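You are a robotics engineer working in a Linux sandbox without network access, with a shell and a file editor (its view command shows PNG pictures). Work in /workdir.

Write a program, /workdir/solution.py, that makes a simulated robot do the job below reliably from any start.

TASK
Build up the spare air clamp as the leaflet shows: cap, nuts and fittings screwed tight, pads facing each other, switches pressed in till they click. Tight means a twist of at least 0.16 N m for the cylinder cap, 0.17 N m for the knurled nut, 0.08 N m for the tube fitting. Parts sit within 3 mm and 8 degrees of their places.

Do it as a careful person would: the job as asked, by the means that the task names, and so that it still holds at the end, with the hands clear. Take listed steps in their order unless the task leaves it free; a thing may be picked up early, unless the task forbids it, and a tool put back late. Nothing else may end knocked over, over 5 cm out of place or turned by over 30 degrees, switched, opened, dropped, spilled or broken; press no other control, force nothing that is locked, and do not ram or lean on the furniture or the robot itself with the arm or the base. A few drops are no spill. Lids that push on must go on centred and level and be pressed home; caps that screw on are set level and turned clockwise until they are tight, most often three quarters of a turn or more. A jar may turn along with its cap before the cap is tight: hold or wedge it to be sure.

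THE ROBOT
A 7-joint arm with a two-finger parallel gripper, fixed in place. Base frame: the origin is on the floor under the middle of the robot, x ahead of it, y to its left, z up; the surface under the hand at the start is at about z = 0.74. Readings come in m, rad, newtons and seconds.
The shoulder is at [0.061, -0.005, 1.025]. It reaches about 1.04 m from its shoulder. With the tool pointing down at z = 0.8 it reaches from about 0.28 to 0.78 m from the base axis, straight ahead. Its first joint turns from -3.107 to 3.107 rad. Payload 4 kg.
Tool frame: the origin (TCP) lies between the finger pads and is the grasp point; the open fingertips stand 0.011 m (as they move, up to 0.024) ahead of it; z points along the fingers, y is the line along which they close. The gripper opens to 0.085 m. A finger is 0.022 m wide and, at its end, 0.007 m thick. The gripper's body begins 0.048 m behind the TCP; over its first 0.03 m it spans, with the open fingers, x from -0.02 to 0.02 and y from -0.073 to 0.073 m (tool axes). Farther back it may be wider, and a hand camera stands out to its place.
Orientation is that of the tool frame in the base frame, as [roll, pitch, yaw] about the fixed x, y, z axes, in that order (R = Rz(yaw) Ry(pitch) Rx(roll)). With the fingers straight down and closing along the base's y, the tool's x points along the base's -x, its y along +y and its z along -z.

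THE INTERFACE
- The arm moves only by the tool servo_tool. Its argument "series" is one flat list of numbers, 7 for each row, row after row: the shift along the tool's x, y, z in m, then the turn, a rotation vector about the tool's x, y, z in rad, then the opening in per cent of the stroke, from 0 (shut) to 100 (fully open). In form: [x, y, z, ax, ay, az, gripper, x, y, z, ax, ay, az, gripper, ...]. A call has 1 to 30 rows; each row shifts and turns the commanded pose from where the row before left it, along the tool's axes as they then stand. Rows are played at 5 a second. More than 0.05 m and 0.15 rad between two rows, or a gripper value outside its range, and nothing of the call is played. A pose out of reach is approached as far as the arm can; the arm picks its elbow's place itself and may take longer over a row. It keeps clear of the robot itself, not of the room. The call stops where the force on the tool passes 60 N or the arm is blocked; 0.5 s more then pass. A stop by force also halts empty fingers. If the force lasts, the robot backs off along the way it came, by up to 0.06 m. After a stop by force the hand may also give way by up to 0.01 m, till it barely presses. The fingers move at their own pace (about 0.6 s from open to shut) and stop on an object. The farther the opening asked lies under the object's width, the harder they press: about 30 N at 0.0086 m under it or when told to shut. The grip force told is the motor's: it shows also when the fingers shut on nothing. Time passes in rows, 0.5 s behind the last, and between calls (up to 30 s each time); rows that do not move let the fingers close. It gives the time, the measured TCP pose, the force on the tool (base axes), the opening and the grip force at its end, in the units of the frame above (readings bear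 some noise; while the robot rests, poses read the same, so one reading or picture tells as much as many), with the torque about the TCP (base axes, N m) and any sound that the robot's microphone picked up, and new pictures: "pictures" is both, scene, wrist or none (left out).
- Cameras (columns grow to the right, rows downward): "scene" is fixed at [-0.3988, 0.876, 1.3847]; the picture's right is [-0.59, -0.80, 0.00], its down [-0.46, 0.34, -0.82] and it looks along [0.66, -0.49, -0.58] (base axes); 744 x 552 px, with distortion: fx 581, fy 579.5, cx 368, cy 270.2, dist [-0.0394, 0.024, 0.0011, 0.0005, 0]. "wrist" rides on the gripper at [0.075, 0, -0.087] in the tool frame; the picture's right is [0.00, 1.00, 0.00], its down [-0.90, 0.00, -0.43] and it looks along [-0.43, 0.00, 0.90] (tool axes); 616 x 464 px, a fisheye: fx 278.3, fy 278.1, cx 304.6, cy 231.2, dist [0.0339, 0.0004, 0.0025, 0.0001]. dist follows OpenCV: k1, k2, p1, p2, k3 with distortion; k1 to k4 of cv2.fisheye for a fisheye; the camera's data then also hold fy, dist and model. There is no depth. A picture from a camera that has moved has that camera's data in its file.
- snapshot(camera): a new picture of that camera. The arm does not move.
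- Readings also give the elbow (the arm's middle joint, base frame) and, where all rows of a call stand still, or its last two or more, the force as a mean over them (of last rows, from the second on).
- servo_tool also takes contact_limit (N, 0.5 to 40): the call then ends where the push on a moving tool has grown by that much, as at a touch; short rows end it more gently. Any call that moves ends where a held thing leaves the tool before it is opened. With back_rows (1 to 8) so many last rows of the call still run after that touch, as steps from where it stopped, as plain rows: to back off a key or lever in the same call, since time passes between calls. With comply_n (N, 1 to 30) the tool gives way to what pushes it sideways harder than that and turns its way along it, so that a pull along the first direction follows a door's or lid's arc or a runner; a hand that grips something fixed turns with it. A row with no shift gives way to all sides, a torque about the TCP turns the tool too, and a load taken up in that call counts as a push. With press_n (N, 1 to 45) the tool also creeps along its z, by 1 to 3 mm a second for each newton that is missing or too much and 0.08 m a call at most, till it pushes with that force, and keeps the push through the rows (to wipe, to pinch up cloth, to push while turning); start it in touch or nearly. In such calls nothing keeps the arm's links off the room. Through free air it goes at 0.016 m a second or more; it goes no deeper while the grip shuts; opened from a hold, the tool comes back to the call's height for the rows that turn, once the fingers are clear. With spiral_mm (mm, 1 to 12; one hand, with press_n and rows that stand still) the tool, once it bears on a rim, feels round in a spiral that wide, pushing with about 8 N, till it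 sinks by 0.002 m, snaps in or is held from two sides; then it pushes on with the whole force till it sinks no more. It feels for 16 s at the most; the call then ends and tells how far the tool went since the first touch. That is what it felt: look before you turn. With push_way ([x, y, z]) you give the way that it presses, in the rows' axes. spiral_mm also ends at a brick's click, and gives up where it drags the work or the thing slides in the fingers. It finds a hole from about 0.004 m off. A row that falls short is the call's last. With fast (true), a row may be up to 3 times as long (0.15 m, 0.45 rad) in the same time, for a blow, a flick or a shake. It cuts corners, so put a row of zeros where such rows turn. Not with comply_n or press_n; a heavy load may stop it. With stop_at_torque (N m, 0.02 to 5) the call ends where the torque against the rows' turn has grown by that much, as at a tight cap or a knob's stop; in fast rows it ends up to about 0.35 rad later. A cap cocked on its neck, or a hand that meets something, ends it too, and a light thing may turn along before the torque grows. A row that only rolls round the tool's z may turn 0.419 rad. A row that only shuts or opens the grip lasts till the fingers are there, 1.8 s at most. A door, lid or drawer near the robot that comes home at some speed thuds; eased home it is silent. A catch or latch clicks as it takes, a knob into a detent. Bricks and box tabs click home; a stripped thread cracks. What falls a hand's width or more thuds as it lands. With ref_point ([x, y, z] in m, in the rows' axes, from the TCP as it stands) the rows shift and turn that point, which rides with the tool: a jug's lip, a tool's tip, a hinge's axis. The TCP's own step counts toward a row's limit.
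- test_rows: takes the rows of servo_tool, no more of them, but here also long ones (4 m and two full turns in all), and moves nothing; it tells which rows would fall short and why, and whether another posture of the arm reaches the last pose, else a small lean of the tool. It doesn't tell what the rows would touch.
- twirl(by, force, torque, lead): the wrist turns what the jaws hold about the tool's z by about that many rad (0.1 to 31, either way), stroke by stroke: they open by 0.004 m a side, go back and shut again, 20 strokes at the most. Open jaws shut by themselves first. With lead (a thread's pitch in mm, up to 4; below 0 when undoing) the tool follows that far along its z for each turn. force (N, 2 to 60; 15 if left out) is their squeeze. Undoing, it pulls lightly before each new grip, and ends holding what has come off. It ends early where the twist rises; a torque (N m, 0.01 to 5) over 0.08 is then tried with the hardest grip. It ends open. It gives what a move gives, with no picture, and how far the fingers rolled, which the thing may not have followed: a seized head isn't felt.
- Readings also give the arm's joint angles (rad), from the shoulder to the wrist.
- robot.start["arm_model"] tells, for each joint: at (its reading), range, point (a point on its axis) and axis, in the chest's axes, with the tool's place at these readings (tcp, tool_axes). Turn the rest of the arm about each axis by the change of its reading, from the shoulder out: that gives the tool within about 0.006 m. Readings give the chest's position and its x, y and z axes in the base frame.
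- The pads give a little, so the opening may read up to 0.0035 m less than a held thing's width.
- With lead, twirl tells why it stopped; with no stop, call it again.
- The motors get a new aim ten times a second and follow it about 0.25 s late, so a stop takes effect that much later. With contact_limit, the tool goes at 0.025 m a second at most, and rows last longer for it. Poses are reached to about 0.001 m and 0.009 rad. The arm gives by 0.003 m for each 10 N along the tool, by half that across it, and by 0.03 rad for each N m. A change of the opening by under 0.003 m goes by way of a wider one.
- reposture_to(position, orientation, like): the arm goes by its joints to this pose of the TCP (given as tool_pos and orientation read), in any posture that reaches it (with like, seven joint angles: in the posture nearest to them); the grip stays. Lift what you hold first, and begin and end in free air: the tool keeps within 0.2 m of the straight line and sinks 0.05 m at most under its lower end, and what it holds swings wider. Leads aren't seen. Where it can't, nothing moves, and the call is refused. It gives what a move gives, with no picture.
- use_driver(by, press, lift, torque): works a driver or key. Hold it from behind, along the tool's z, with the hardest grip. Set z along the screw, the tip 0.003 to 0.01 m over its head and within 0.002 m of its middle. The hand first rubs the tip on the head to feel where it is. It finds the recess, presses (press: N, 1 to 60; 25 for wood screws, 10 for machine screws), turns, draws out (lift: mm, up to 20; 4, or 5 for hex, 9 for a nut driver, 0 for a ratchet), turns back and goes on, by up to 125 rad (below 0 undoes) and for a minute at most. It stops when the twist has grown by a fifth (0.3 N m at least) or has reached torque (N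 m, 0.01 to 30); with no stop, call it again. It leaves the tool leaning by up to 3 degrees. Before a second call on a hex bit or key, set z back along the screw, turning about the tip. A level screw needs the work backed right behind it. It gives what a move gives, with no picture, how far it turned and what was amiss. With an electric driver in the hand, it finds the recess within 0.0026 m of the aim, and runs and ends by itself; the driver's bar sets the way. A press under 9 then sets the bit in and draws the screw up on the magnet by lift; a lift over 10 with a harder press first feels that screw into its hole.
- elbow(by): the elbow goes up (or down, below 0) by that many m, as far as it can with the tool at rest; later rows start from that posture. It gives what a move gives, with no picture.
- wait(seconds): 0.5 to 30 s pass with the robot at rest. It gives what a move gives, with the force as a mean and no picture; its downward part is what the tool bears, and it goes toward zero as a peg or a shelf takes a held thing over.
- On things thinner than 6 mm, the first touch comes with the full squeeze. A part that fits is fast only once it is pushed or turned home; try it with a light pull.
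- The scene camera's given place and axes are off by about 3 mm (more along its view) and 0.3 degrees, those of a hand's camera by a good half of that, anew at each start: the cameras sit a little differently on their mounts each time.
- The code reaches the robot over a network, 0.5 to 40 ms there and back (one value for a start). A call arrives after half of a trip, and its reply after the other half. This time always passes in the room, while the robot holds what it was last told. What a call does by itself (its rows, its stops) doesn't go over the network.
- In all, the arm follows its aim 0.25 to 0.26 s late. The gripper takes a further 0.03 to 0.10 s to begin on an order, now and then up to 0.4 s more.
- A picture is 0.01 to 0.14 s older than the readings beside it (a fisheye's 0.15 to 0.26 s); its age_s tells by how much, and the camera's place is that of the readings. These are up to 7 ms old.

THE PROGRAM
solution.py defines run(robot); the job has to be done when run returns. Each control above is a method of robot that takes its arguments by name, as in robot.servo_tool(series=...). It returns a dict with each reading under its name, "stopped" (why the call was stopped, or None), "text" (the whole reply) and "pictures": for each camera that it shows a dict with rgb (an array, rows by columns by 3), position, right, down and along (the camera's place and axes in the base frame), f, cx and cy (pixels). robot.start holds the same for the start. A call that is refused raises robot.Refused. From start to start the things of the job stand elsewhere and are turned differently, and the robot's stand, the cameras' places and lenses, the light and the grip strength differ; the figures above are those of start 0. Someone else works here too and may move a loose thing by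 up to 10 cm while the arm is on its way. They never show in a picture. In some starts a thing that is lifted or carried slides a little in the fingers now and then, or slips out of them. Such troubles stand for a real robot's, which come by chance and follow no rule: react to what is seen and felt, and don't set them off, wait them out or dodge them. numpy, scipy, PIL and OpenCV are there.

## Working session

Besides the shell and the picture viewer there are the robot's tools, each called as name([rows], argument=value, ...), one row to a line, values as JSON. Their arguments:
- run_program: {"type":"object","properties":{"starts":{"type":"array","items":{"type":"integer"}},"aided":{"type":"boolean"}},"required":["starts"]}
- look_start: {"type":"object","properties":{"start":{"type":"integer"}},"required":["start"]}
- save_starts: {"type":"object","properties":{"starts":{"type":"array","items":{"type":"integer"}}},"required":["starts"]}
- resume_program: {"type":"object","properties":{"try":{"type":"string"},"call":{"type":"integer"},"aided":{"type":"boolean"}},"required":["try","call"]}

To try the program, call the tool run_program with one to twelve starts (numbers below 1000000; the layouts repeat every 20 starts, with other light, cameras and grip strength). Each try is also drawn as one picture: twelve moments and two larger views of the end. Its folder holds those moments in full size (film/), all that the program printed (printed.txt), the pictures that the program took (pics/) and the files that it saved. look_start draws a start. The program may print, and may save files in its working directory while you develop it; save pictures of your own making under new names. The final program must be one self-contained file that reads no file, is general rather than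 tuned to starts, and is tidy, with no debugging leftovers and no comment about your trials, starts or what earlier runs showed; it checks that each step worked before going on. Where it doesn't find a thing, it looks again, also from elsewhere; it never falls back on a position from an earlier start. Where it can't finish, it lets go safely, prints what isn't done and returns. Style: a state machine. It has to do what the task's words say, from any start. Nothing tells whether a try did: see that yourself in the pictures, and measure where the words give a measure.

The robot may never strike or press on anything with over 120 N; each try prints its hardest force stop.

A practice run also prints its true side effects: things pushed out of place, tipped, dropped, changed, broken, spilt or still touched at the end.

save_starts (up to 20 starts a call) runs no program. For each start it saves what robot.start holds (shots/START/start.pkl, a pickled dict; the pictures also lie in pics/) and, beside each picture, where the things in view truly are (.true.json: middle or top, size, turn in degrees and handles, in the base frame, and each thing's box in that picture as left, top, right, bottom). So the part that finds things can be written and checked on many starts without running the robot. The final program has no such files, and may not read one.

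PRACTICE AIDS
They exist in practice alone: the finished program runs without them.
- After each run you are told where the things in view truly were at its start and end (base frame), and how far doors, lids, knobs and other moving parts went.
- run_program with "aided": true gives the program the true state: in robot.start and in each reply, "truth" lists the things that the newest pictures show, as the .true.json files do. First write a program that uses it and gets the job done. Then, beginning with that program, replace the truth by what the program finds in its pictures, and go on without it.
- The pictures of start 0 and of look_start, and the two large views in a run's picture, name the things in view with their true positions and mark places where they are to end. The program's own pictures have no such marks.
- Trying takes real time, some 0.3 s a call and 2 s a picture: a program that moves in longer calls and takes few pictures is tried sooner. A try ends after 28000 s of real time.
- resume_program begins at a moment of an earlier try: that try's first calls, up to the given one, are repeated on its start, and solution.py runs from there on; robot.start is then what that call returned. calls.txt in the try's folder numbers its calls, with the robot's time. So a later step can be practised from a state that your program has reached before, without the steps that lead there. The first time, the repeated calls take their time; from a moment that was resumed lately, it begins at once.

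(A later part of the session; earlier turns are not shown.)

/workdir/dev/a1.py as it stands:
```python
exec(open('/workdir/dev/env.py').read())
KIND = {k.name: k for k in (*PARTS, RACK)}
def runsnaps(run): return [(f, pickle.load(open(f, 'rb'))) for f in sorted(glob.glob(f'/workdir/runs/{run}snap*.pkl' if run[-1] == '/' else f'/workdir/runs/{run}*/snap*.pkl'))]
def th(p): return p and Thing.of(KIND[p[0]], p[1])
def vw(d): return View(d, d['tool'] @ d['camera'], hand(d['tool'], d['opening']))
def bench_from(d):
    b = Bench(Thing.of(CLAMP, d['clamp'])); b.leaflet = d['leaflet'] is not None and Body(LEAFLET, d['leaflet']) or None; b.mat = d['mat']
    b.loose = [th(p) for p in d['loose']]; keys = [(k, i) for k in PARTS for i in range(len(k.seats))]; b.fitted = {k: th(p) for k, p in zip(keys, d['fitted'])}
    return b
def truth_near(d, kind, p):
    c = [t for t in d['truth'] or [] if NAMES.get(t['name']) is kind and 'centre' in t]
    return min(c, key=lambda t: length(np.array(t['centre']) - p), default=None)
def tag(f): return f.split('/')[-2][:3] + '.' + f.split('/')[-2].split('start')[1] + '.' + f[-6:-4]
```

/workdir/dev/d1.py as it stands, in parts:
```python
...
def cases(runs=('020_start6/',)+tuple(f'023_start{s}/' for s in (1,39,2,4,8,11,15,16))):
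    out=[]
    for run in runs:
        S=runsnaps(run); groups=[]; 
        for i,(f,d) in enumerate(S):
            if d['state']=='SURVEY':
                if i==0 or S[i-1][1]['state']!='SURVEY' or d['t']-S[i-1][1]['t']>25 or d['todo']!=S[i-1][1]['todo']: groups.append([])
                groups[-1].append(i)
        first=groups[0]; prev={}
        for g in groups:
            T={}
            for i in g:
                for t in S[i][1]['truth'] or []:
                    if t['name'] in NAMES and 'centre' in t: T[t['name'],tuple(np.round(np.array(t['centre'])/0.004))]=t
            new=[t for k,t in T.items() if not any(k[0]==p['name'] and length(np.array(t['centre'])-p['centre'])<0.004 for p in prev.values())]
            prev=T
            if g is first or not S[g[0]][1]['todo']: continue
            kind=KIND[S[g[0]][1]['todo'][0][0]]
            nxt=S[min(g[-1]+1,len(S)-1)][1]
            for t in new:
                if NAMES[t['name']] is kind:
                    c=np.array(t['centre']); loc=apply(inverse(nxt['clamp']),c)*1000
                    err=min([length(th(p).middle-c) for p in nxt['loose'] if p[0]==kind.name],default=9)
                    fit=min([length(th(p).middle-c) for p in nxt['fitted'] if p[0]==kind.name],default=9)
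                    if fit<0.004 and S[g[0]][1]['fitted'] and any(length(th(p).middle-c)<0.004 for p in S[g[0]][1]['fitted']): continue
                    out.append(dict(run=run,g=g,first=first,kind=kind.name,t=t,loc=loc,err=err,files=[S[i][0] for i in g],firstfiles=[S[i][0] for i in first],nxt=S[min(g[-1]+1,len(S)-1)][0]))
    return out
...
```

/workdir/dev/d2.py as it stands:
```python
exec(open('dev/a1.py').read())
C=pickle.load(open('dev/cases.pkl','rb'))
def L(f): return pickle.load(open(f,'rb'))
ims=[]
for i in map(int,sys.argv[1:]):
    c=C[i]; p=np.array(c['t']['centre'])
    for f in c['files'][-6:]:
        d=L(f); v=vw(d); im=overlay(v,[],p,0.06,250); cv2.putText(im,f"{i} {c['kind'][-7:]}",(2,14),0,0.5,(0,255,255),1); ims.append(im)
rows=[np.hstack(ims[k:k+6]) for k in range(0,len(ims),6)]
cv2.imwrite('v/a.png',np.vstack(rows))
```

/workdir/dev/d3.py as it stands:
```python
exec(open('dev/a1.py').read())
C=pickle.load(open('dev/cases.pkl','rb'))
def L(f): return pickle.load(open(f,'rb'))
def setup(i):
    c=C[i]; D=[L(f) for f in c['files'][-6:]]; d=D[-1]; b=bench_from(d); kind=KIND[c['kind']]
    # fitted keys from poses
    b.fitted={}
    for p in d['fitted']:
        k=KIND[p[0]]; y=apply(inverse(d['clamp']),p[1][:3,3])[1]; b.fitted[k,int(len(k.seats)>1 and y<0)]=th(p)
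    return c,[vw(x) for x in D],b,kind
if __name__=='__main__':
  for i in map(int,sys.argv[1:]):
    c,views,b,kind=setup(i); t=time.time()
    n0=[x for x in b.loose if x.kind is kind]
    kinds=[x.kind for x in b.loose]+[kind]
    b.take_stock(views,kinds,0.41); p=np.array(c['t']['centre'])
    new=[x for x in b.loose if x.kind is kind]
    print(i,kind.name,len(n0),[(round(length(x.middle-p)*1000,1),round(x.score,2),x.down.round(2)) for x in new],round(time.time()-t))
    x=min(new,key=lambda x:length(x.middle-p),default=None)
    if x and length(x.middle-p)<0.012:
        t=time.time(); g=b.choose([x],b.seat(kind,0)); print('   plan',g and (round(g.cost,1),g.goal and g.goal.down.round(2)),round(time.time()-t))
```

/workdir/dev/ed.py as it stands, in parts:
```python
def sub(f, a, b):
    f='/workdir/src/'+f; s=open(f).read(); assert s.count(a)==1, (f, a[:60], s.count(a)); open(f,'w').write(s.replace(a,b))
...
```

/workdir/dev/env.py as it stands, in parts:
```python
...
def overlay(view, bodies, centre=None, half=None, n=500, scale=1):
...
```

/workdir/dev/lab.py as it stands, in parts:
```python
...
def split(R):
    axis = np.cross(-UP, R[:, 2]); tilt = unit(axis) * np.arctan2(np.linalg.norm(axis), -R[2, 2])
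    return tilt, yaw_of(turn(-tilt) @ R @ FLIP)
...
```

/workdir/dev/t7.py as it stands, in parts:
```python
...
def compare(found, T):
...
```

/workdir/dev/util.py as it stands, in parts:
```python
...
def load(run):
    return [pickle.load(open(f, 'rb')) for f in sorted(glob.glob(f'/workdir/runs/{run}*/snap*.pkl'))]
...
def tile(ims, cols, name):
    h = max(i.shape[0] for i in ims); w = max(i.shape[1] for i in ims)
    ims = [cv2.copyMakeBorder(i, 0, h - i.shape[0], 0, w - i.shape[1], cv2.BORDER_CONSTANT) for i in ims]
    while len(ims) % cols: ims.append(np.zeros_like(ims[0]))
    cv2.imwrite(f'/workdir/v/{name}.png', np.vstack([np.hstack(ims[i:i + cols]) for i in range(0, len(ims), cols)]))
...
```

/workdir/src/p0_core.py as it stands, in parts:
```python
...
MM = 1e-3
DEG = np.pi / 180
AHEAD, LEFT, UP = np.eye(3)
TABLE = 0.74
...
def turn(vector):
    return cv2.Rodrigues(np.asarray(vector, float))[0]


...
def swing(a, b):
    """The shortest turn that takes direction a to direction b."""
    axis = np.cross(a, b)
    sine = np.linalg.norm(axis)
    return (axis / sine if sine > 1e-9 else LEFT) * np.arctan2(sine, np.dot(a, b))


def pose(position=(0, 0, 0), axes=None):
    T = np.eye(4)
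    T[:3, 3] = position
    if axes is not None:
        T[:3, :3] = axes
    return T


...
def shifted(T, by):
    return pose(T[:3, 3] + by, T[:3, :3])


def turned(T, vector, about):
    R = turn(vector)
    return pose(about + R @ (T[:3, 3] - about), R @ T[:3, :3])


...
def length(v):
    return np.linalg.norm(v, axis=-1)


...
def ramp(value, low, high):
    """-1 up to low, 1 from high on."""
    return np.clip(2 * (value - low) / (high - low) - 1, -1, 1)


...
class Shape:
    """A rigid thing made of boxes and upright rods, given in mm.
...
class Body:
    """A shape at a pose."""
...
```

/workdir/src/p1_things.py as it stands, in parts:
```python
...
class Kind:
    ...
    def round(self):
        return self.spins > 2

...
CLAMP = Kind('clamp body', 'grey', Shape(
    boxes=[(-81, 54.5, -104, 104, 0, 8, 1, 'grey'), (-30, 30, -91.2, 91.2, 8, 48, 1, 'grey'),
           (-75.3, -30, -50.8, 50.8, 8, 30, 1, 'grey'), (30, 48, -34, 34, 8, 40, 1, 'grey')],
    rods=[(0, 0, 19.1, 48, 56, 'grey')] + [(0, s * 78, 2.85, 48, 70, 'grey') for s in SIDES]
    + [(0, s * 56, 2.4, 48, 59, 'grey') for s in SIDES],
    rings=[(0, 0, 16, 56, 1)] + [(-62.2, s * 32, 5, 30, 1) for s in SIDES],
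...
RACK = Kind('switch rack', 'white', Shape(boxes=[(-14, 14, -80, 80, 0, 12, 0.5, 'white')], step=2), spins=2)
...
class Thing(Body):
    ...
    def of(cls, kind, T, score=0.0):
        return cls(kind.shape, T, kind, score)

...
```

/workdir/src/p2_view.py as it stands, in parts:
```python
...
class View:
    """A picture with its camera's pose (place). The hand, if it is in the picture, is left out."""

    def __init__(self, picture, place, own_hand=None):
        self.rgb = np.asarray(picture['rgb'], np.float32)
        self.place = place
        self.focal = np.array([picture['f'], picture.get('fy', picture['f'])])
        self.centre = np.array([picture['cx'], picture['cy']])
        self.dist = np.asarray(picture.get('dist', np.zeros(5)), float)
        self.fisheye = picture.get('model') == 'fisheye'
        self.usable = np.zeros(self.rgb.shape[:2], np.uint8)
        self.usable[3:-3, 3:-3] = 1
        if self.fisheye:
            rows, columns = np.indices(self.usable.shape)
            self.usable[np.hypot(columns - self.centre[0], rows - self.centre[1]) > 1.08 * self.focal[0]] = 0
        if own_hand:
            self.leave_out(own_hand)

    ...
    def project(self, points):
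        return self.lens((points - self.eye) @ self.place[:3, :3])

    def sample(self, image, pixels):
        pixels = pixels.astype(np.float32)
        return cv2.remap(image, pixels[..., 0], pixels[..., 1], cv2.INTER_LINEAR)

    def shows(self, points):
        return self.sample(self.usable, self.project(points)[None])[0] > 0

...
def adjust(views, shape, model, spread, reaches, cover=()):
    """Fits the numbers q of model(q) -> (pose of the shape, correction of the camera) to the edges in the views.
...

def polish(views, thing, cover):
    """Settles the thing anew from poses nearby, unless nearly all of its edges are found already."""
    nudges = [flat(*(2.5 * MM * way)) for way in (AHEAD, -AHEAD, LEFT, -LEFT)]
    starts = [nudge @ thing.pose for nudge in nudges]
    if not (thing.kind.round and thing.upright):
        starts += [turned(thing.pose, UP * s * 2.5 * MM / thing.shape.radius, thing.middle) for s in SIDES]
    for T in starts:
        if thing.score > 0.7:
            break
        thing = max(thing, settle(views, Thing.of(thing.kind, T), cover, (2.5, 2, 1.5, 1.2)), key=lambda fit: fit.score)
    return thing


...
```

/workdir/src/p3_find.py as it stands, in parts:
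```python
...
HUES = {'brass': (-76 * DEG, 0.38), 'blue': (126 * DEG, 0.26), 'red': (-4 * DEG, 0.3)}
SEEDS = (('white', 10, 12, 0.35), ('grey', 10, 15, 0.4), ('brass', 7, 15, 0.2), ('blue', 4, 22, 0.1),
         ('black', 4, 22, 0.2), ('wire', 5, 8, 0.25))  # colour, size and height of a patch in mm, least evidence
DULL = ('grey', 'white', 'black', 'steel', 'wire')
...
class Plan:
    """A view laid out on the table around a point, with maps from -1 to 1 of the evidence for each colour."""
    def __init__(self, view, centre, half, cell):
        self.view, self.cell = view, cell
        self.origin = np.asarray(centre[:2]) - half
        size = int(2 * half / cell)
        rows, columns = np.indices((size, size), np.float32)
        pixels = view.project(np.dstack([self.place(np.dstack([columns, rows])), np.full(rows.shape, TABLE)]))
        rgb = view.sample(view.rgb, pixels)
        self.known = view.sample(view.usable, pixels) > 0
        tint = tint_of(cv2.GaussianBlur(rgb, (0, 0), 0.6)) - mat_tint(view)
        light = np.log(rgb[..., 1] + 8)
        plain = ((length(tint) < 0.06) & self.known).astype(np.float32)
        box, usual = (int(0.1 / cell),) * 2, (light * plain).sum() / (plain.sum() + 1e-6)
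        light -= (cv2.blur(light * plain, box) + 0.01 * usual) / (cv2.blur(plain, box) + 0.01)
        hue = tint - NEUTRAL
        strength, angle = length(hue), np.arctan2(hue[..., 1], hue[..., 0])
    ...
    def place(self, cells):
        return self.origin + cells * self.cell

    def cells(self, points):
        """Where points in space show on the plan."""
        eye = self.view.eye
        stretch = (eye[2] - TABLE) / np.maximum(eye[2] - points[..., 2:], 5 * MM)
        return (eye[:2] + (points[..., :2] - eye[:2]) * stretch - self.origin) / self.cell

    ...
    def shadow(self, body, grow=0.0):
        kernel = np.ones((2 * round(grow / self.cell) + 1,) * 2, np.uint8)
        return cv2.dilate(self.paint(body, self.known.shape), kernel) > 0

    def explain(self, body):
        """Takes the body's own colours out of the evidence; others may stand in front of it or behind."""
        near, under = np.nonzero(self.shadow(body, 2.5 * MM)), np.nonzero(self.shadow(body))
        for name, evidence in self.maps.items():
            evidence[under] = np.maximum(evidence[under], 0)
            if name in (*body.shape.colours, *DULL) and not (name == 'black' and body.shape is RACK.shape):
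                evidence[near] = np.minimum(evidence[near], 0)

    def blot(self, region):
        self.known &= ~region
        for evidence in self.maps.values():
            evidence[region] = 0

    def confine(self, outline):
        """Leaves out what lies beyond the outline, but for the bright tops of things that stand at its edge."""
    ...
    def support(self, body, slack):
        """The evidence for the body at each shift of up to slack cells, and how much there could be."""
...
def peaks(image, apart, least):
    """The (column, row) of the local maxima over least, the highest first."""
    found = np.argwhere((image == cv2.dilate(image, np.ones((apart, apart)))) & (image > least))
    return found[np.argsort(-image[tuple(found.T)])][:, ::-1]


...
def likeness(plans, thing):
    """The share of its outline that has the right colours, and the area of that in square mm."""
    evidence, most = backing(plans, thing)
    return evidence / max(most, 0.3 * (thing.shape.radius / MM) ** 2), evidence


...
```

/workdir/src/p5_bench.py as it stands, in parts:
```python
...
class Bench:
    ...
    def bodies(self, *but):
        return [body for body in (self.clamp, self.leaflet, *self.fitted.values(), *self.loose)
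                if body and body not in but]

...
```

View /workdir/v/a.png

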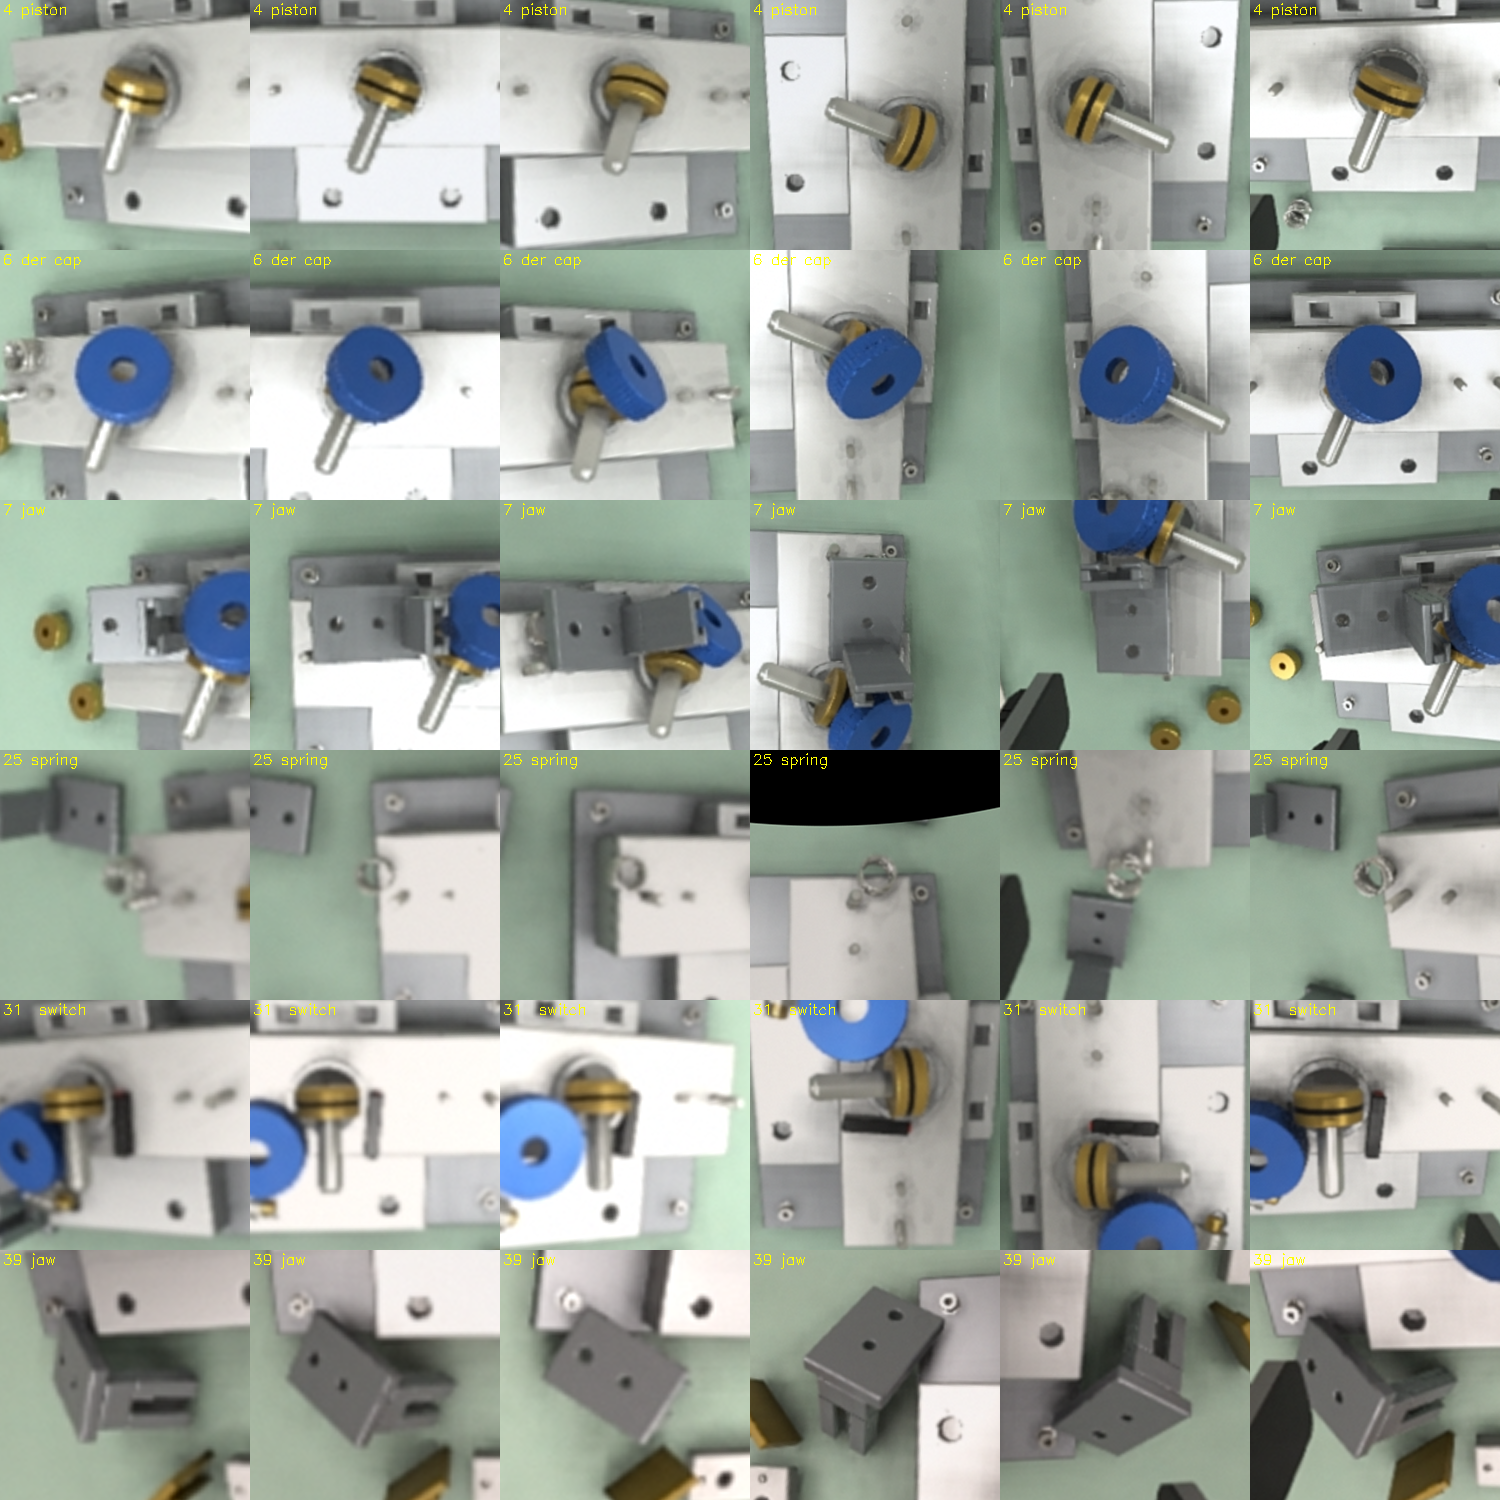

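```bash
cd /workdir; grep -v '^$' runs/023_start16/printed.txt | awk '/snap 113/{p=1} /snap 120/{p=0} p' | sed 's/ e\[[^]]*\]//' | cut -c1-200 | grep -v FOUND | tail -42; python3 - <<'E'
exec(open('dev/a1.py').read())
ims=[]
for run,n in (('16',114),('16',115),('16',116),('16',117),('16',118),('16',119),('16',23),('16',24),('16',25),('16',26),('4',23),('15',27)):
    d=pickle.load(open(f'runs/023_start{run}/snap{n:03d}.pkl','rb')); t=th(d['target'])
    if d['load']: t=Thing.of(KIND[d['load'][0]],d['tool']@d['load'][1])
    tr=truth_near(d,t.kind,t.middle); print(n,d['state'],t.down,tr and ((np.array(tr['centre'])-t.middle)*1000,tr['tilt']))
    ims.append(overlay(vw(d),[t],t.middle,0.035,250))
tile(ims,6,'a')
E
```

```text
    t1472 n12 p[ 105.7 -238.4  102.9] F[-0.1, -0.3, 0.4] Tz-0.02 o55.4/0.0 
    snap 117
  SEEN grip pad moved[-0.1  0.6  0. ] score 0.85
  GRASP[ 104.3 -238.9   26. ] lean -0 open 56 cost 0.3 goal [  21.  -280.4    6. ]
PICK grip pad t1473
    t1476 n5 p[ 106.6 -237.7  101.7] F[-0.2, -0.1, -0.4] Tz0.03 o55.4/0.0 
    t1479 n5 p[ 105.6 -238.1   56.6] F[-0.5, 0.6, 0.2] Tz-0.03 o55.4/0.1 
    t1480 n5 p[ 105.1 -239.1   35.9] F[-0.5, -0.9, 0.1] Tz-0.04 o55.4/0.1 
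    t1481 n4 p[ 104.6 -239.    28.5] F[1.1, 0.3, 0.7] Tz-0.03 o55.4/0.0 
    t1482 n2 p[ 104.7 -239.    26.2] F[0.3, -0.5, -0.9] Tz-0.03 o55.4/0.0 
    t1484 n1 p[ 104.7 -239.    26.3] F[-0.1, 0.1, 0.2] Tz-0.03 o40.2/41.1 
    t1486 n7 p[ 103.6 -239.2  103. ] foot[  82.6 -254.8   82.7] F[0.6, 0.3, -0.3] Tz-0.03 o40.2/40.6 
SET_DOWN grip pad t1486
    t1488 n9 p[  48.8 -280.3  102.3] foot[  22.5 -281.    82.1] F[0.2, -0.5, -0.5] Tz0.02 o40.2/40.6 
    snap 118
  LOAD grip pad shift -0.1 score 0.57
    t1491 n5 p[  49.8 -279.9  101.8] foot[  23.5 -280.7   81.6] F[-0.8, 0.2, -0.1] Tz0.0 o40.2/40.0 
    t1493 n5 p[  49.5 -279.5   52.1] foot[  23.2 -280.3   31.9] F[0.6, -0.4, -0.4] Tz-0.03 o40.2/41.3 
    t1495 n5 p[  48.  -280.4   34.1] foot[  21.7 -281.2   13.9] F[0.4, -0.5, 0.4] Tz0.03 o40.2/40.4 
    t1497 n10 p[  47.8 -279.8   26.3] foot[  21.5 -280.6    6.1] F[-0.7, -0.2, 0.3] Tz0.02 o40.2/40.7 stopped in row 10: TOUCH
    t1498 n1 p[  47.8 -279.8   26.3] foot[  21.5 -280.6    6.1] F[-1.0, 0.4, -0.2] Tz0.02 o40.2/41.0 
    t1499 n1 p[  47.7 -279.8   26.3] foot[  21.4 -280.6    6.1] F[0.1, -0.2, 0.5] Tz-0.03 o48.2/0.1 
    t1501 n7 p[  46.9 -279.4  100.9] F[0.8, -0.4, 0.1] Tz0.02 o48.2/0.1 
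CHOOSE grip pad t1501
APPROACH grip pad t1501
    t1505 n11 p[  55.3 -282.5  101.4] F[0.0, -0.1, 0.1] Tz-0.01 o68.3/0.0 
    snap 119
  SEEN grip pad moved[0.9 0.4 0. ] score 0.83
  GRASP[  53.3 -276.1   26.5] lean 23 open 69 cost 3.8 goal [  40. -280.    0.]
PICK grip pad t1506
    t1510 n14 p[  55.9 -275.2  101.9] F[0.7, -0.1, -0.1] Tz-0.01 o68.3/0.1 
    t1513 n5 p[  55.7 -276.5   55.9] F[-0.3, -0.6, -0.1] Tz0.03 o68.3/0.1 
    t1514 n4 p[  53.6 -275.5   36.8] F[-0.9, -0.8, 0.2] Tz0.01 o68.3/0.0 
    t1516 n4 p[  54.  -276.4   29.3] F[0.7, 0.3, -0.6] Tz0.01 o68.3/0.0 
    t1516 n2 p[  52.7 -276.3   26.4] F[-0.6, 0.4, 0.6] Tz0.04 o68.3/0.0 
    t1518 n1 p[  55.9 -275.5   40. ] F[0.0, -0.5, 18.5] Tz0.01 o13.4/40.7 
pick: the fingers missed the grip pad
RECOVER grip pad t1518
    t1521 n1 p[  56.1 -271.1   49.9] F[0.6, 0.4, -0.2] Tz0.0 o22.0/0.1 
    t1523 n9 p[  53.5 -275.8  148.9] F[-0.3, -0.2, -0.8] Tz-0.02 o22.0/0.1 
SURVEY grip pad t1523
    t1526 n11 p[  -8.1 -244.9  292.7] F[-1.0, -0.1, -0.1] Tz0.0 o85.3/0.0 
114 APPROACH [-0. -0. -1.] (array([0.26, 0.24, 0.  ]), 0)
115 ALIGN [ 0. -0. -1.] (array([ 0.11,  0.04, -0.3 ]), 0)
116 CHECK [-0. -0. -1.] (array([   3.01, -113.68,  -13.  ]), 90)
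117 APPROACH [-1. -0. -0.] (array([0.24, 0.42, 0.  ]), 90)
118 SET_DOWN [-1. -0.  0.] (array([ 0.43, -0.77,  0.08]), 90)
119 APPROACH [-1. -0. -0.] (array([ 1.06, -0.2 ,  0.  ]), 90)
23 APPROACH [-0. -0. -1.] (array([-0.16,  1.67,  1.5 ]), 90)
24 ALIGN [ 0. -0. -1.] (array([-1.07, -1.26,  3.4 ]), 98)
25 SET_DOWN [ 0.01 -0.   -1.  ] (array([-1.33,  0.79,  3.2 ]), 98)
26 APPROACH [-0. -0. -1.] (array([ 0.06, -0.22,  1.5 ]), 90)
23 APPROACH [-0. -0. -1.] (array([-0.66, -2.34,  1.5 ]), 90)
27 APPROACH [-0. -0. -1.] (array([ 2.18, -2.4 ,  4.5 ]), 40)
```

View /workdir/v/a.png

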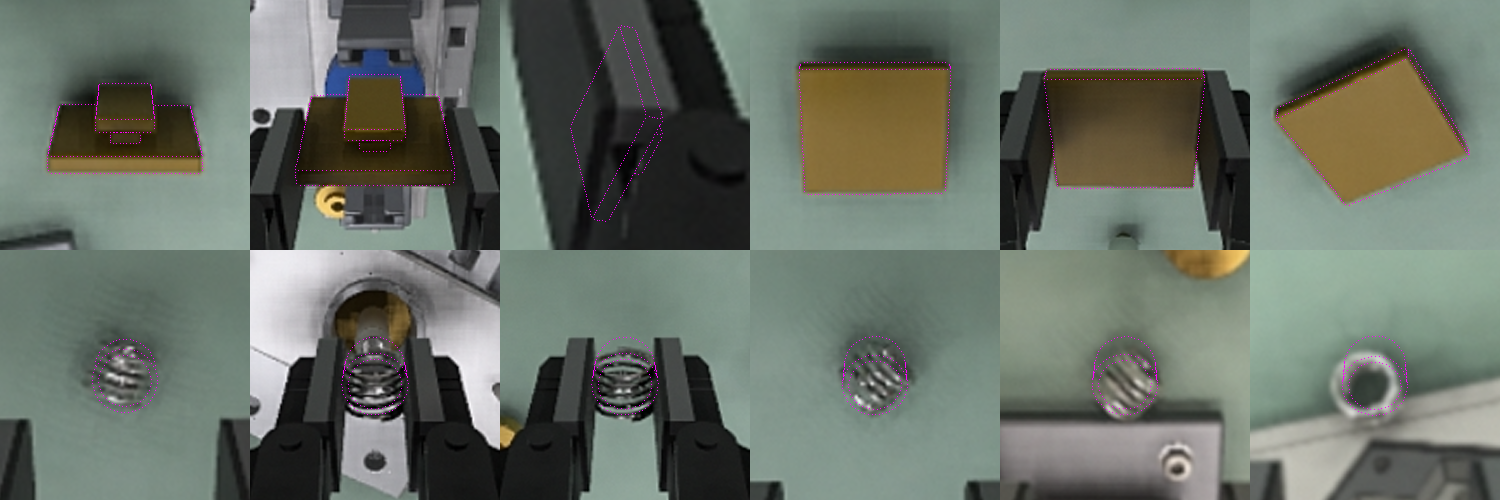

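```bash
cd /workdir; cp -r src /tmp/src_ctx5; cat dev/ed.py
cat > /tmp/e1.py <<'E'
exec(open('/workdir/dev/ed.py').read())
sub('p2_view.py','''    """A picture with its camera's pose (place). The hand, if it is in the picture, is left out."""

    def __init__(self, picture, place, own_hand=None):
        self.rgb = np.asarray(picture['rgb'], np.float32)
        self.place = place
''','''    """A picture with its camera's pose (place). The hand, if it is in the picture, is left out.

    before is an earlier view from the same place, if there is one.
    """

    def __init__(self, picture, place, own_hand=None):
        self.rgb = np.asarray(picture['rgb'], np.float32)
        self.place, self.before = place, None
''')
sub('p3_find.py','''        size = int(2 * half / cell)
        rows, columns = np.indices((size, size), np.float32)
        pixels = view.project(np.dstack([self.place(np.dstack([columns, rows])), np.full(rows.shape, TABLE)]))
''','''        rows, columns = np.indices((int(2 * half / cell),) * 2, np.float32)
        self.ground = np.dstack([self.place(np.dstack([columns, rows])), np.full(rows.shape, TABLE)])
        pixels = view.project(self.ground)
''')
sub('p3_find.py','''    def blot(self, region):
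''','''    def compare(self, bodies):
        """In front of these pale bodies, takes what has changed since the earlier view as the evidence for dull things."""
        now, then = (np.log(cv2.GaussianBlur(view.sample(view.rgb, view.project(self.ground)), (0, 0), 0.6) + 8)
                     for view in (self.view, self.view.before))
        change = length(now - np.clip(now, cv2.erode(then, None), cv2.dilate(then, None)))
        changed = ramp(cv2.morphologyEx(change, cv2.MORPH_CLOSE, np.ones((round(7 * MM / self.cell),) * 2)), 0.02, 0.2)
        changed = np.minimum(changed, -np.maximum.reduce([self.maps[name] for name in HUES]))
        region = np.any([self.shadow(body, 2.5 * MM) for body in bodies], 0) & self.known
        for name in DULL:
            self.maps[name][region] = changed[region] * (0.4 if name == 'steel' else 1)

    def blot(self, region):
''')
open('/workdir/src/p3_find.py','a').write('''
# ---------------------------------------------------------------- finding what has fallen

def sightings(plans, kind):
    """Points in space at which the plans agree on a patch of the kind's colour, the likeliest first."""
    size = next(size for colour, size, *_ in SEEDS if colour == kind.colour) * MM
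    first, heights = plans[0], np.arange(4, 112, 6) * MM
    votes = np.zeros((len(heights), *first.known.shape), np.float32)
    for plan in plans:
        heat = cv2.GaussianBlur(np.maximum(plan.maps[kind.colour], -0.2), (0, 0), 0.7 * size / plan.cell)
        for layer, height in zip(votes, heights):
            corner, step = plan.cells(first.ground[(0, 1), (0, 1)] + UP * height)
            zoom = np.column_stack([np.diag(step - corner), corner])
            layer += cv2.warpAffine(heat, zoom, layer.shape, flags=cv2.INTER_LINEAR | cv2.WARP_INVERSE_MAP)
    return [first.ground[row, column] + UP * heights[votes[:, row, column].argmax()]
            for column, row in peaks(votes.max(0), round(50 * MM / first.cell), 0.05)]


def attitudes(kind):
    """The kind's possible axes, some 20 degrees apart."""
    rises = np.linspace(-1, 1, 100)
    downs = [turn(UP * 2.4 * i) @ (np.sqrt(1 - rise ** 2), 0, rise) for i, rise in enumerate(rises)]
    if kind.round:
        return [turn(swing(UP, down)) for down in downs]
    return [turn(swing(UP, down)) @ turn(UP * yaw) for down in downs for yaw in np.arange(0, 360 / kind.spins, 20) * DEG]


def guesses_in_space(plans, kind, point, count):
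    """The poses of the kind near the point, in any attitude, for which the plans hold the most evidence."""
    reach = 0.6 * kind.shape.radius + 6 * MM
    slack = round(1.4 * reach / plans[0].cell)
    shifts = np.array(list(product(np.linspace(-reach, reach, 21), repeat=3)))
    lookups = [tuple(np.clip(np.round(plan.cells(point + shifts) - plan.cells(point)).astype(int) + slack, 0, 2 * slack).T[::-1])
               for plan in plans]
    rated = []
    for axes in attitudes(kind):
        body = Body(kind.shape, pose(point - axes @ kind.shape.middle, axes))
        scores = sum(plan.support(body, slack)[0][at] for plan, at in zip(plans, lookups))
        scores[shifts[:, 2] < TABLE - 3 * MM - body.bottom] = -np.inf
        rated.append(Thing.of(kind, shifted(body.pose, shifts[scores.argmax()]), scores.max()))
    return sorted(rated, key=lambda guess: -guess.score)[:count]


def identify_in_space(plans, kind, point, known):
    """The thing of this kind that lies near the point in any attitude and on anything, or None."""
    views = [plan.view for plan in plans]
    fits = [settle_in_space(views, guess, known) for guess in guesses_in_space(plans, kind, point, 24)]
    rated = [(fit, *likeness(plans, fit)) for fit in fits]
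    most = max(1, *(area for _, _, area in rated))
    best, share, _ = max(rated, key=lambda fit: fit[0].score + 0.5 * fit[2] / most)
    return best, share

''')
sub('p2_view.py','''def polish(views''','''def settle_in_space(views, thing, cover, reaches=(5, 4, 3, 2.5, 2, 1.5, 1.2)):
    """The thing, shifted and turned every way to where its edges are seen, scored by the share found."""
    def model(q):
        return shifted(turned(thing.pose, q[3:], thing.middle), q[:3]), pose()

    q, share = adjust(views, thing.shape, model, (5 * MM,) * 3 + (0.2,) * 3, reaches, cover)
    return Thing.of(thing.kind, model(q)[0], share)


def polish(views''')
E
python3 /tmp/e1.py; cat > dev/d4.py <<'E'
exec(open('/workdir/dev/d3.py').read().split("if __name__")[0])
def stray_plans(views,b,centre,half,cell):
    plans=[Plan(v,centre,half,cell) for v in views]; fixed=[x for x in b.bodies(b.leaflet) if x.kind in (CLAMP,RACK)]
    for plan in plans:
        plan.confine(b.mat)
        if b.leaflet: plan.blot(plan.shadow(b.leaflet,3*MM))
        for x in fixed: plan.explain(x)
        if plan.view.before: plan.compare(fixed)
        for x in b.bodies(b.leaflet,*fixed): plan.explain(x)
    return plans
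def prep(i):
    c,views,b,kind=setup(i); p=np.array(c['t']['centre'])
    first=[L(f) for f in c['firstfiles']]; cam=L(c['files'][-1])['camera']
    for v in views:
        o=min(first,key=lambda d:length((d['tool']@cam)[:3,3]-v.eye))
        if length((o['tool']@cam)[:3,3]-v.eye)<0.006: v.before=View(o,o['tool']@cam)
    b.loose=[x for x in b.loose if length(x.middle-p)>0.015 or x.kind is not kind]
    return c,views,b,kind,p
if __name__=='__main__':
  ims=[]
  for i in map(int,sys.argv[1:]):
    c,views,b,kind,p=prep(i); t=time.time()
    plans=stray_plans(views,b,b.clamp.pose[:3,3],0.5,2*MM); S=sightings(plans,kind); t1=time.time()-t
    k=min(range(len(S)),key=lambda k:length(S[k]-p)+0.002*k,default=None)
    if k is None: print(i,kind.name,'no seed'); continue
    plans=stray_plans(views,b,S[k],0.25,1.5*MM); r,share=identify_in_space(plans,kind,S[k],b.bodies(b.leaflet))
    print(i,kind.name[-7:],'bef',sum(v.before is not None for v in views),f'seed {k}/{len(S)}',np.round((S[k]-p)*1000),'err',np.round((r.middle-p)*1000,1),'tilt',c['t']['tilt'],round(np.arccos(r.pose[2,2])/DEG),f'score {r.score:.2f} share {share:.2f} t {t1:.0f} {time.time()-t:.0f}',flush=True)
    vs=sorted(views,key=lambda v:length(v.eye-p)-v.shows(p[None])[0])[:2]
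    for v in vs: im=overlay(v,[r],p,0.045,187); cv2.putText(im,str(i),(2,14),0,0.5,(0,255,255),1); ims.append(im)
  tile(ims,8,'a')
E
python3 dev/d4.py 4 5 6 7 11 18 21 22 24 25 26 27 29 31 32 34 36 37 39 44 48 54 60 62 67 69 71 74 76 83
```

```text
def sub(f, a, b):
    f='/workdir/src/'+f; s=open(f).read(); assert s.count(a)==1, (f, a[:60], s.count(a)); open(f,'w').write(s.replace(a,b))
def cut(f, a, b, new):
    """replace from the start of a up to (not including) b"""
    f='/workdir/src/'+f; s=open(f).read(); assert s.count(a)==1, (f, a[:60], s.count(a)); i=s.index(a); j=s.index(b,i+1) if b else len(s); open(f,'w').write(s[:i]+new+s[j:])
4 piston bef 6 seed 0/1 [20.  3.  2.] err [-0.6 -0.1  0.3] tilt 84 80 score 0.64 share 0.59 t 2 12
5 spring bef 6 seed 17/22 [-74. -75. -51.] err [-61.3 -69.9 -42.9] tilt 0 76 score 0.37 share -0.57 t 2 8
6 der cap bef 6 seed 0/6 [-8. -6. 14.] err [0.  0.1 0.4] tilt 40 42 score 0.81 share 0.95 t 2 11
7 jaw bef 6 seed 0/1 [-13.  25.  -7.] err [-9.4  8.1 -0.5] tilt 21 1 score 0.22 share -0.04 t 2 39
11 fitting bef 6 seed 0/8 [38. 38. 31.] err [40.9 53.1 20.9] tilt 90 29 score 0.21 share 0.67 t 2 11
18 jaw bef 6 seed 0/5 [ -0.   0. -18.] err [ 6.8  1.4 -0.6] tilt 74 84 score 0.40 share 0.32 t 2 31
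21 fitting bef 6 seed 0/9 [11. -4. 11.] err [ 0.7 -0.4  1.6] tilt 66 67 score 0.64 share 0.33 t 2 11
22  switch bef 6 seed 1/10 [ 8.  7. -3.] err [-0.8 -0.5  0.5] tilt 90 92 score 0.78 share 0.12 t 2 14
24 piston bef 6 seed 0/1 [20.  0.  8.] err [-0.1 -0.4  0.5] tilt 82 81 score 0.63 share 0.59 t 3 12
25 spring bef 6 seed 0/9 [3. 5. 3.] err [ 0.5 -1.   1.5] tilt 0 3 score 0.47 share 0.28 t 2 8
26 der cap bef 6 seed 0/6 [  1. -14.   5.] err [-0.4 -0.7  0.1] tilt 11 13 score 0.75 share 0.90 t 2 11
27 jaw bef 6 seed 1/3 [-10. -20.  17.] err [-0.1 -0.4  0.7] tilt 0 0 score 0.45 share 0.15 t 2 29
29 fitting bef 6 seed 0/5 [ 37. -22.  26.] err [ 53.4 -14.7  16.8] tilt 90 29 score 0.15 share 0.66 t 2 9
31  switch bef 6 seed 0/7 [-59.  88.   0.] err [-57.4  88.2  -6. ] tilt 90 173 score 0.51 share 0.37 t 2 12
32  switch bef 6 seed 1/7 [-2.  0. -2.] err [-0.2  0.1  1.4] tilt 0 2 score 0.70 share 0.27 t 2 11
34 spring bef 6 seed 0/18 [-2. -0.  1.] err [-3.6 -2.9  1.3] tilt 90 129 score 0.48 share 0.59 t 2 7
36 der cap bef 6 seed 0/6 [  0. -10.   9.] err [-0.1 -0.2 -0.5] tilt 49 51 score 0.79 share 0.94 t 2 9
37 jaw bef 6 seed 1/4 [-27.  15.  -8.] err [0.6 0.1 0.2] tilt 25 25 score 0.63 share 0.02 t 2 32
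39 jaw bef 6 seed 0/6 [-10.  14.   5.] err [ 1.   1.  -1.4] tilt 142 143 score 0.43 share 0.57 t 2 24
44 fitting bef 6 seed 2/8 [-9.  9.  1.] err [ 0.6  0.7 -0. ] tilt 90 89 score 0.54 share 0.21 t 2 9
48 spring bef 6 seed 0/20 [-2.  5.  1.] err [0.9 0.3 0.6] tilt 0 4 score 0.72 share 0.14 t 3 10
54 led nut bef 6 seed 0/1 [-2.  0.  1.] err [ 0.8 -0.3 -3.5] tilt 180 5 score 0.62 share 0.76 t 2 8
60 piston bef 6 seed 0/1 [  7.   4. -15.] err [  0.7   0.  -34.6] tilt 0 178 score 0.73 share 0.59 t 2 10
62 der cap bef 6 seed 0/7 [-9. -9. -7.] err [-0.2  0.2 -0.4] tilt 169 168 score 0.90 share 0.89 t 2 11
67 spring bef 6 seed 0/14 [-3.  3. -2.] err [ 2.3  0.4 -0.1] tilt 40 114 score 0.53 share 0.77 t 2 8
69 jaw bef 6 seed 0/3 [ -4.  -9. -29.] err [-0.1  0.7 -1.2] tilt 11 10 score 0.50 share 0.14 t 3 30
71 fitting bef 6 seed 1/4 [-103.  104.   62.] err [-111.3  111.3   66.8] tilt 91 105 score 0.17 share 0.19 t 3 10
74  switch bef 6 seed 4/9 [  3. -10.   3.] err [ 0.4 -0.3 -0.2] tilt 90 91 score 0.65 share 0.07 t 2 15
76 spring bef 6 seed 0/20 [2. 1. 1.] err [ 0.1 -0.  -3.7] tilt 90 12 score 0.64 share 0.35 t 3 11
83 led nut bef 6 seed 0/1 [-1. -1.  1.] err [-0.5  0.2 -4.8] tilt 180 177 score 0.71 share 0.67 t 3 12
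```

View /workdir/v/a.png

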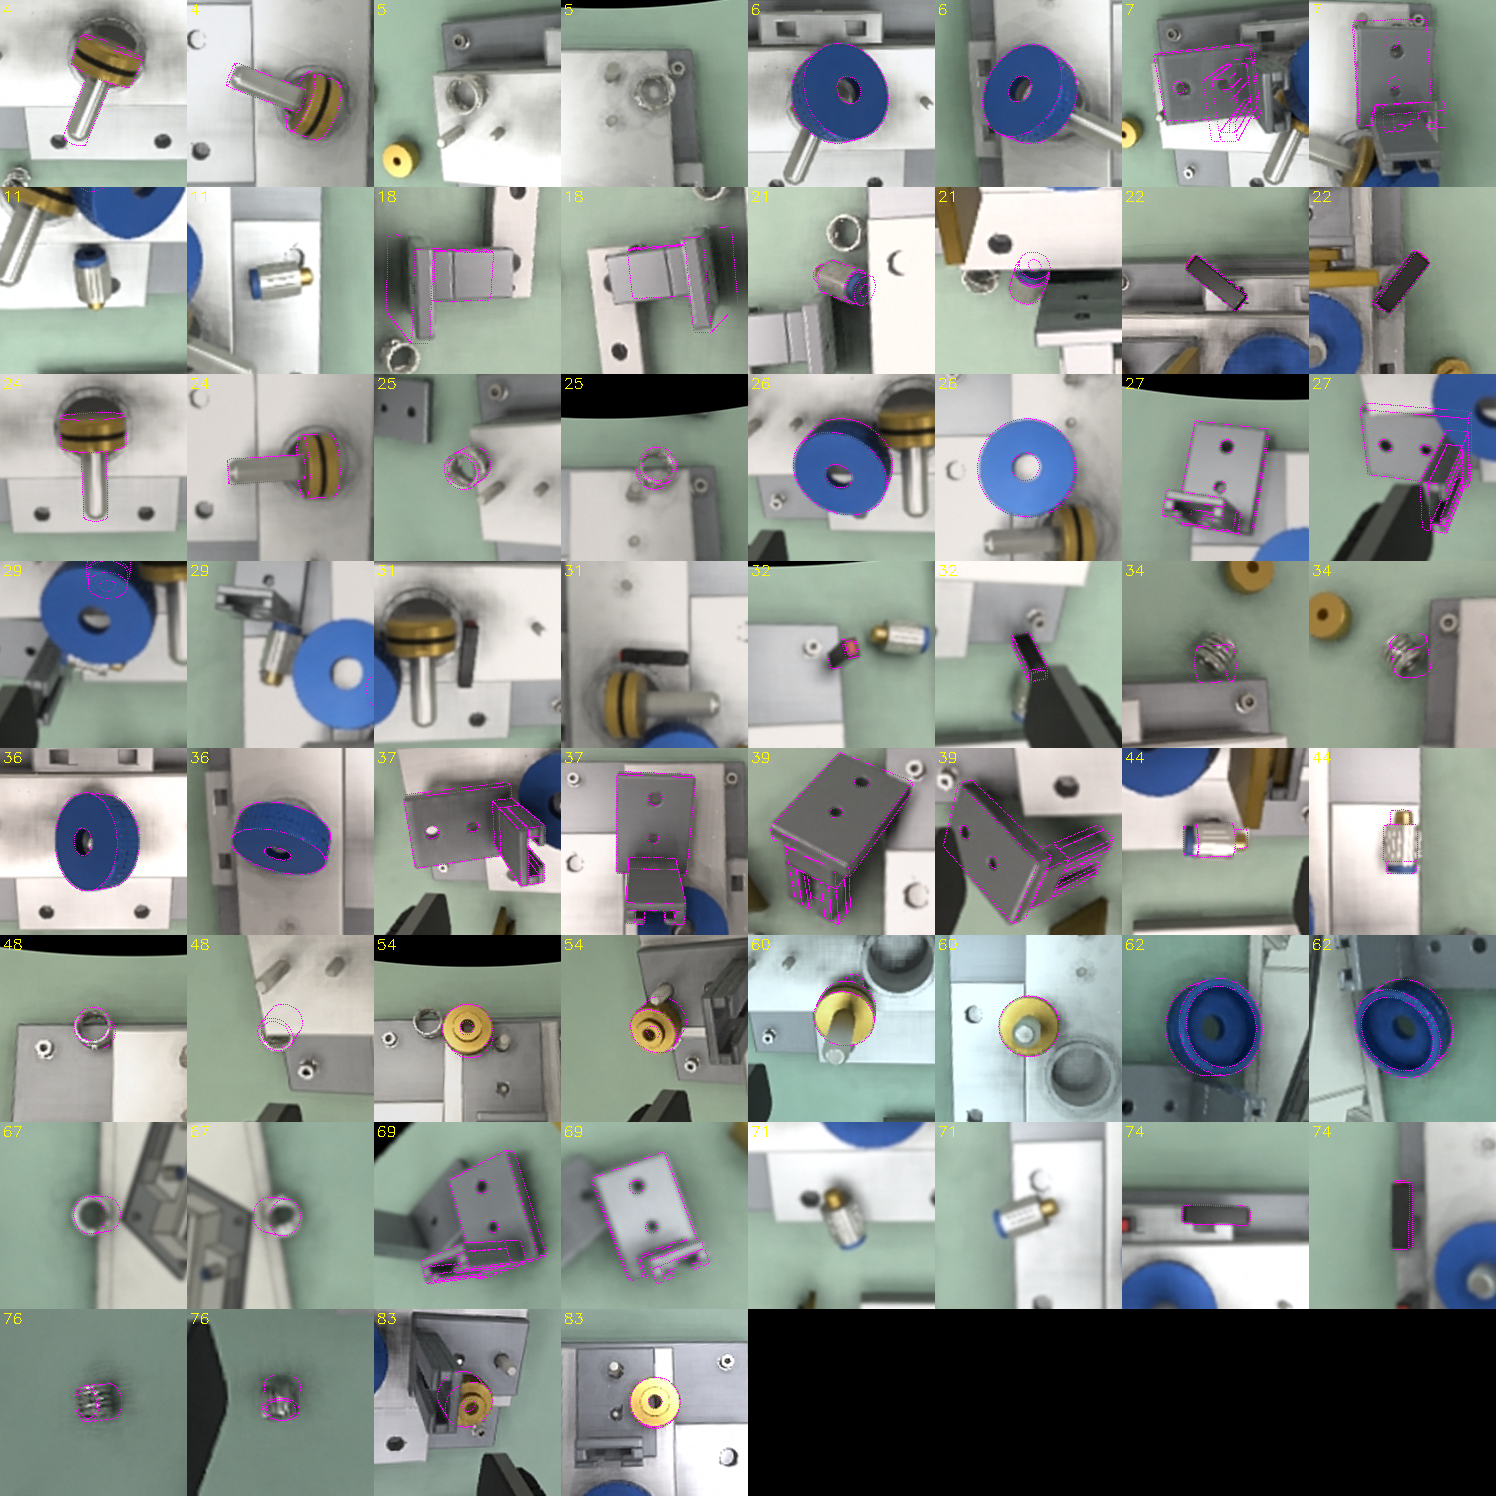

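```bash
cd /workdir; cat > /tmp/e1.py <<'E'
exec(open('/workdir/dev/ed.py').read())
sub('p3_find.py','''        changed = np.minimum(changed, -np.maximum.reduce([self.maps[name] for name in HUES]))
''','''        changed[np.any([self.maps[name] > 0 for name in HUES], 0)] = -1
''')
E
python3 /tmp/e1.py; cat > /tmp/x.py <<'E'
exec(open('/workdir/dev/d4.py').read().split("if __name__")[0])
ims=[]
def nut(r,h): return Shape(rods=[(0,0,r,0,h,'brass'),(0,0,11.9,h,14,'brass')],rings=[(0,0,3.2,14,1),(0,0,3.2,0,-1)],step=1)
data=[]
for i in (54,83,19,53,82):
    c,views,b,kind,p=prep(i); data.append((views,b,p))
for r in (5,5.5,6,6.5,7,7.5,8):
  row=[]
  for h in (3,4,5,6,7):
    s=nut(r,h); sc=[]
    for views,b,p in data:
        T=pose(p+UP*0.007,np.diag([1.,-1,-1])); q,share=adjust(views,s,lambda q:(shifted(T,q),pose()),(0.002,0.002,0.0003),(3,2,1.5,1.2),b.bodies(b.leaflet)); sc.append(share)
    row.append(np.mean(sc))
  print(r,np.round(row,2))
for views,b,p in data[:3]:
    for v in views: ims.append(overlay(v,[],p,0.022,200))
d=pickle.load(open('runs/023_start4/snap060.pkl','rb'))
c,views,b,kind,p=prep(40)
for v in views: ims.append(overlay(v,[],p,0.022,200))
tile(ims,6,'a')
E
python3 /tmp/x.py
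```

```text
Traceback (most recent call last):
  File "/tmp/x.py", line 1, in <module>
    exec(open('/workdir/dev/d4.py').read().split("if __name__")[0])
    ~~~~^^^^^^^^^^^^^^^^^^^^^^^^^^^^^^^^^^^^^^^^^^^^^^^^^^^^^^^^^^^
  File "<string>", line 1
    exec(open('/workdir/dev/d3.py').read().split("
                                                 ^
SyntaxError: unterminated string literal (detected at line 1)
```

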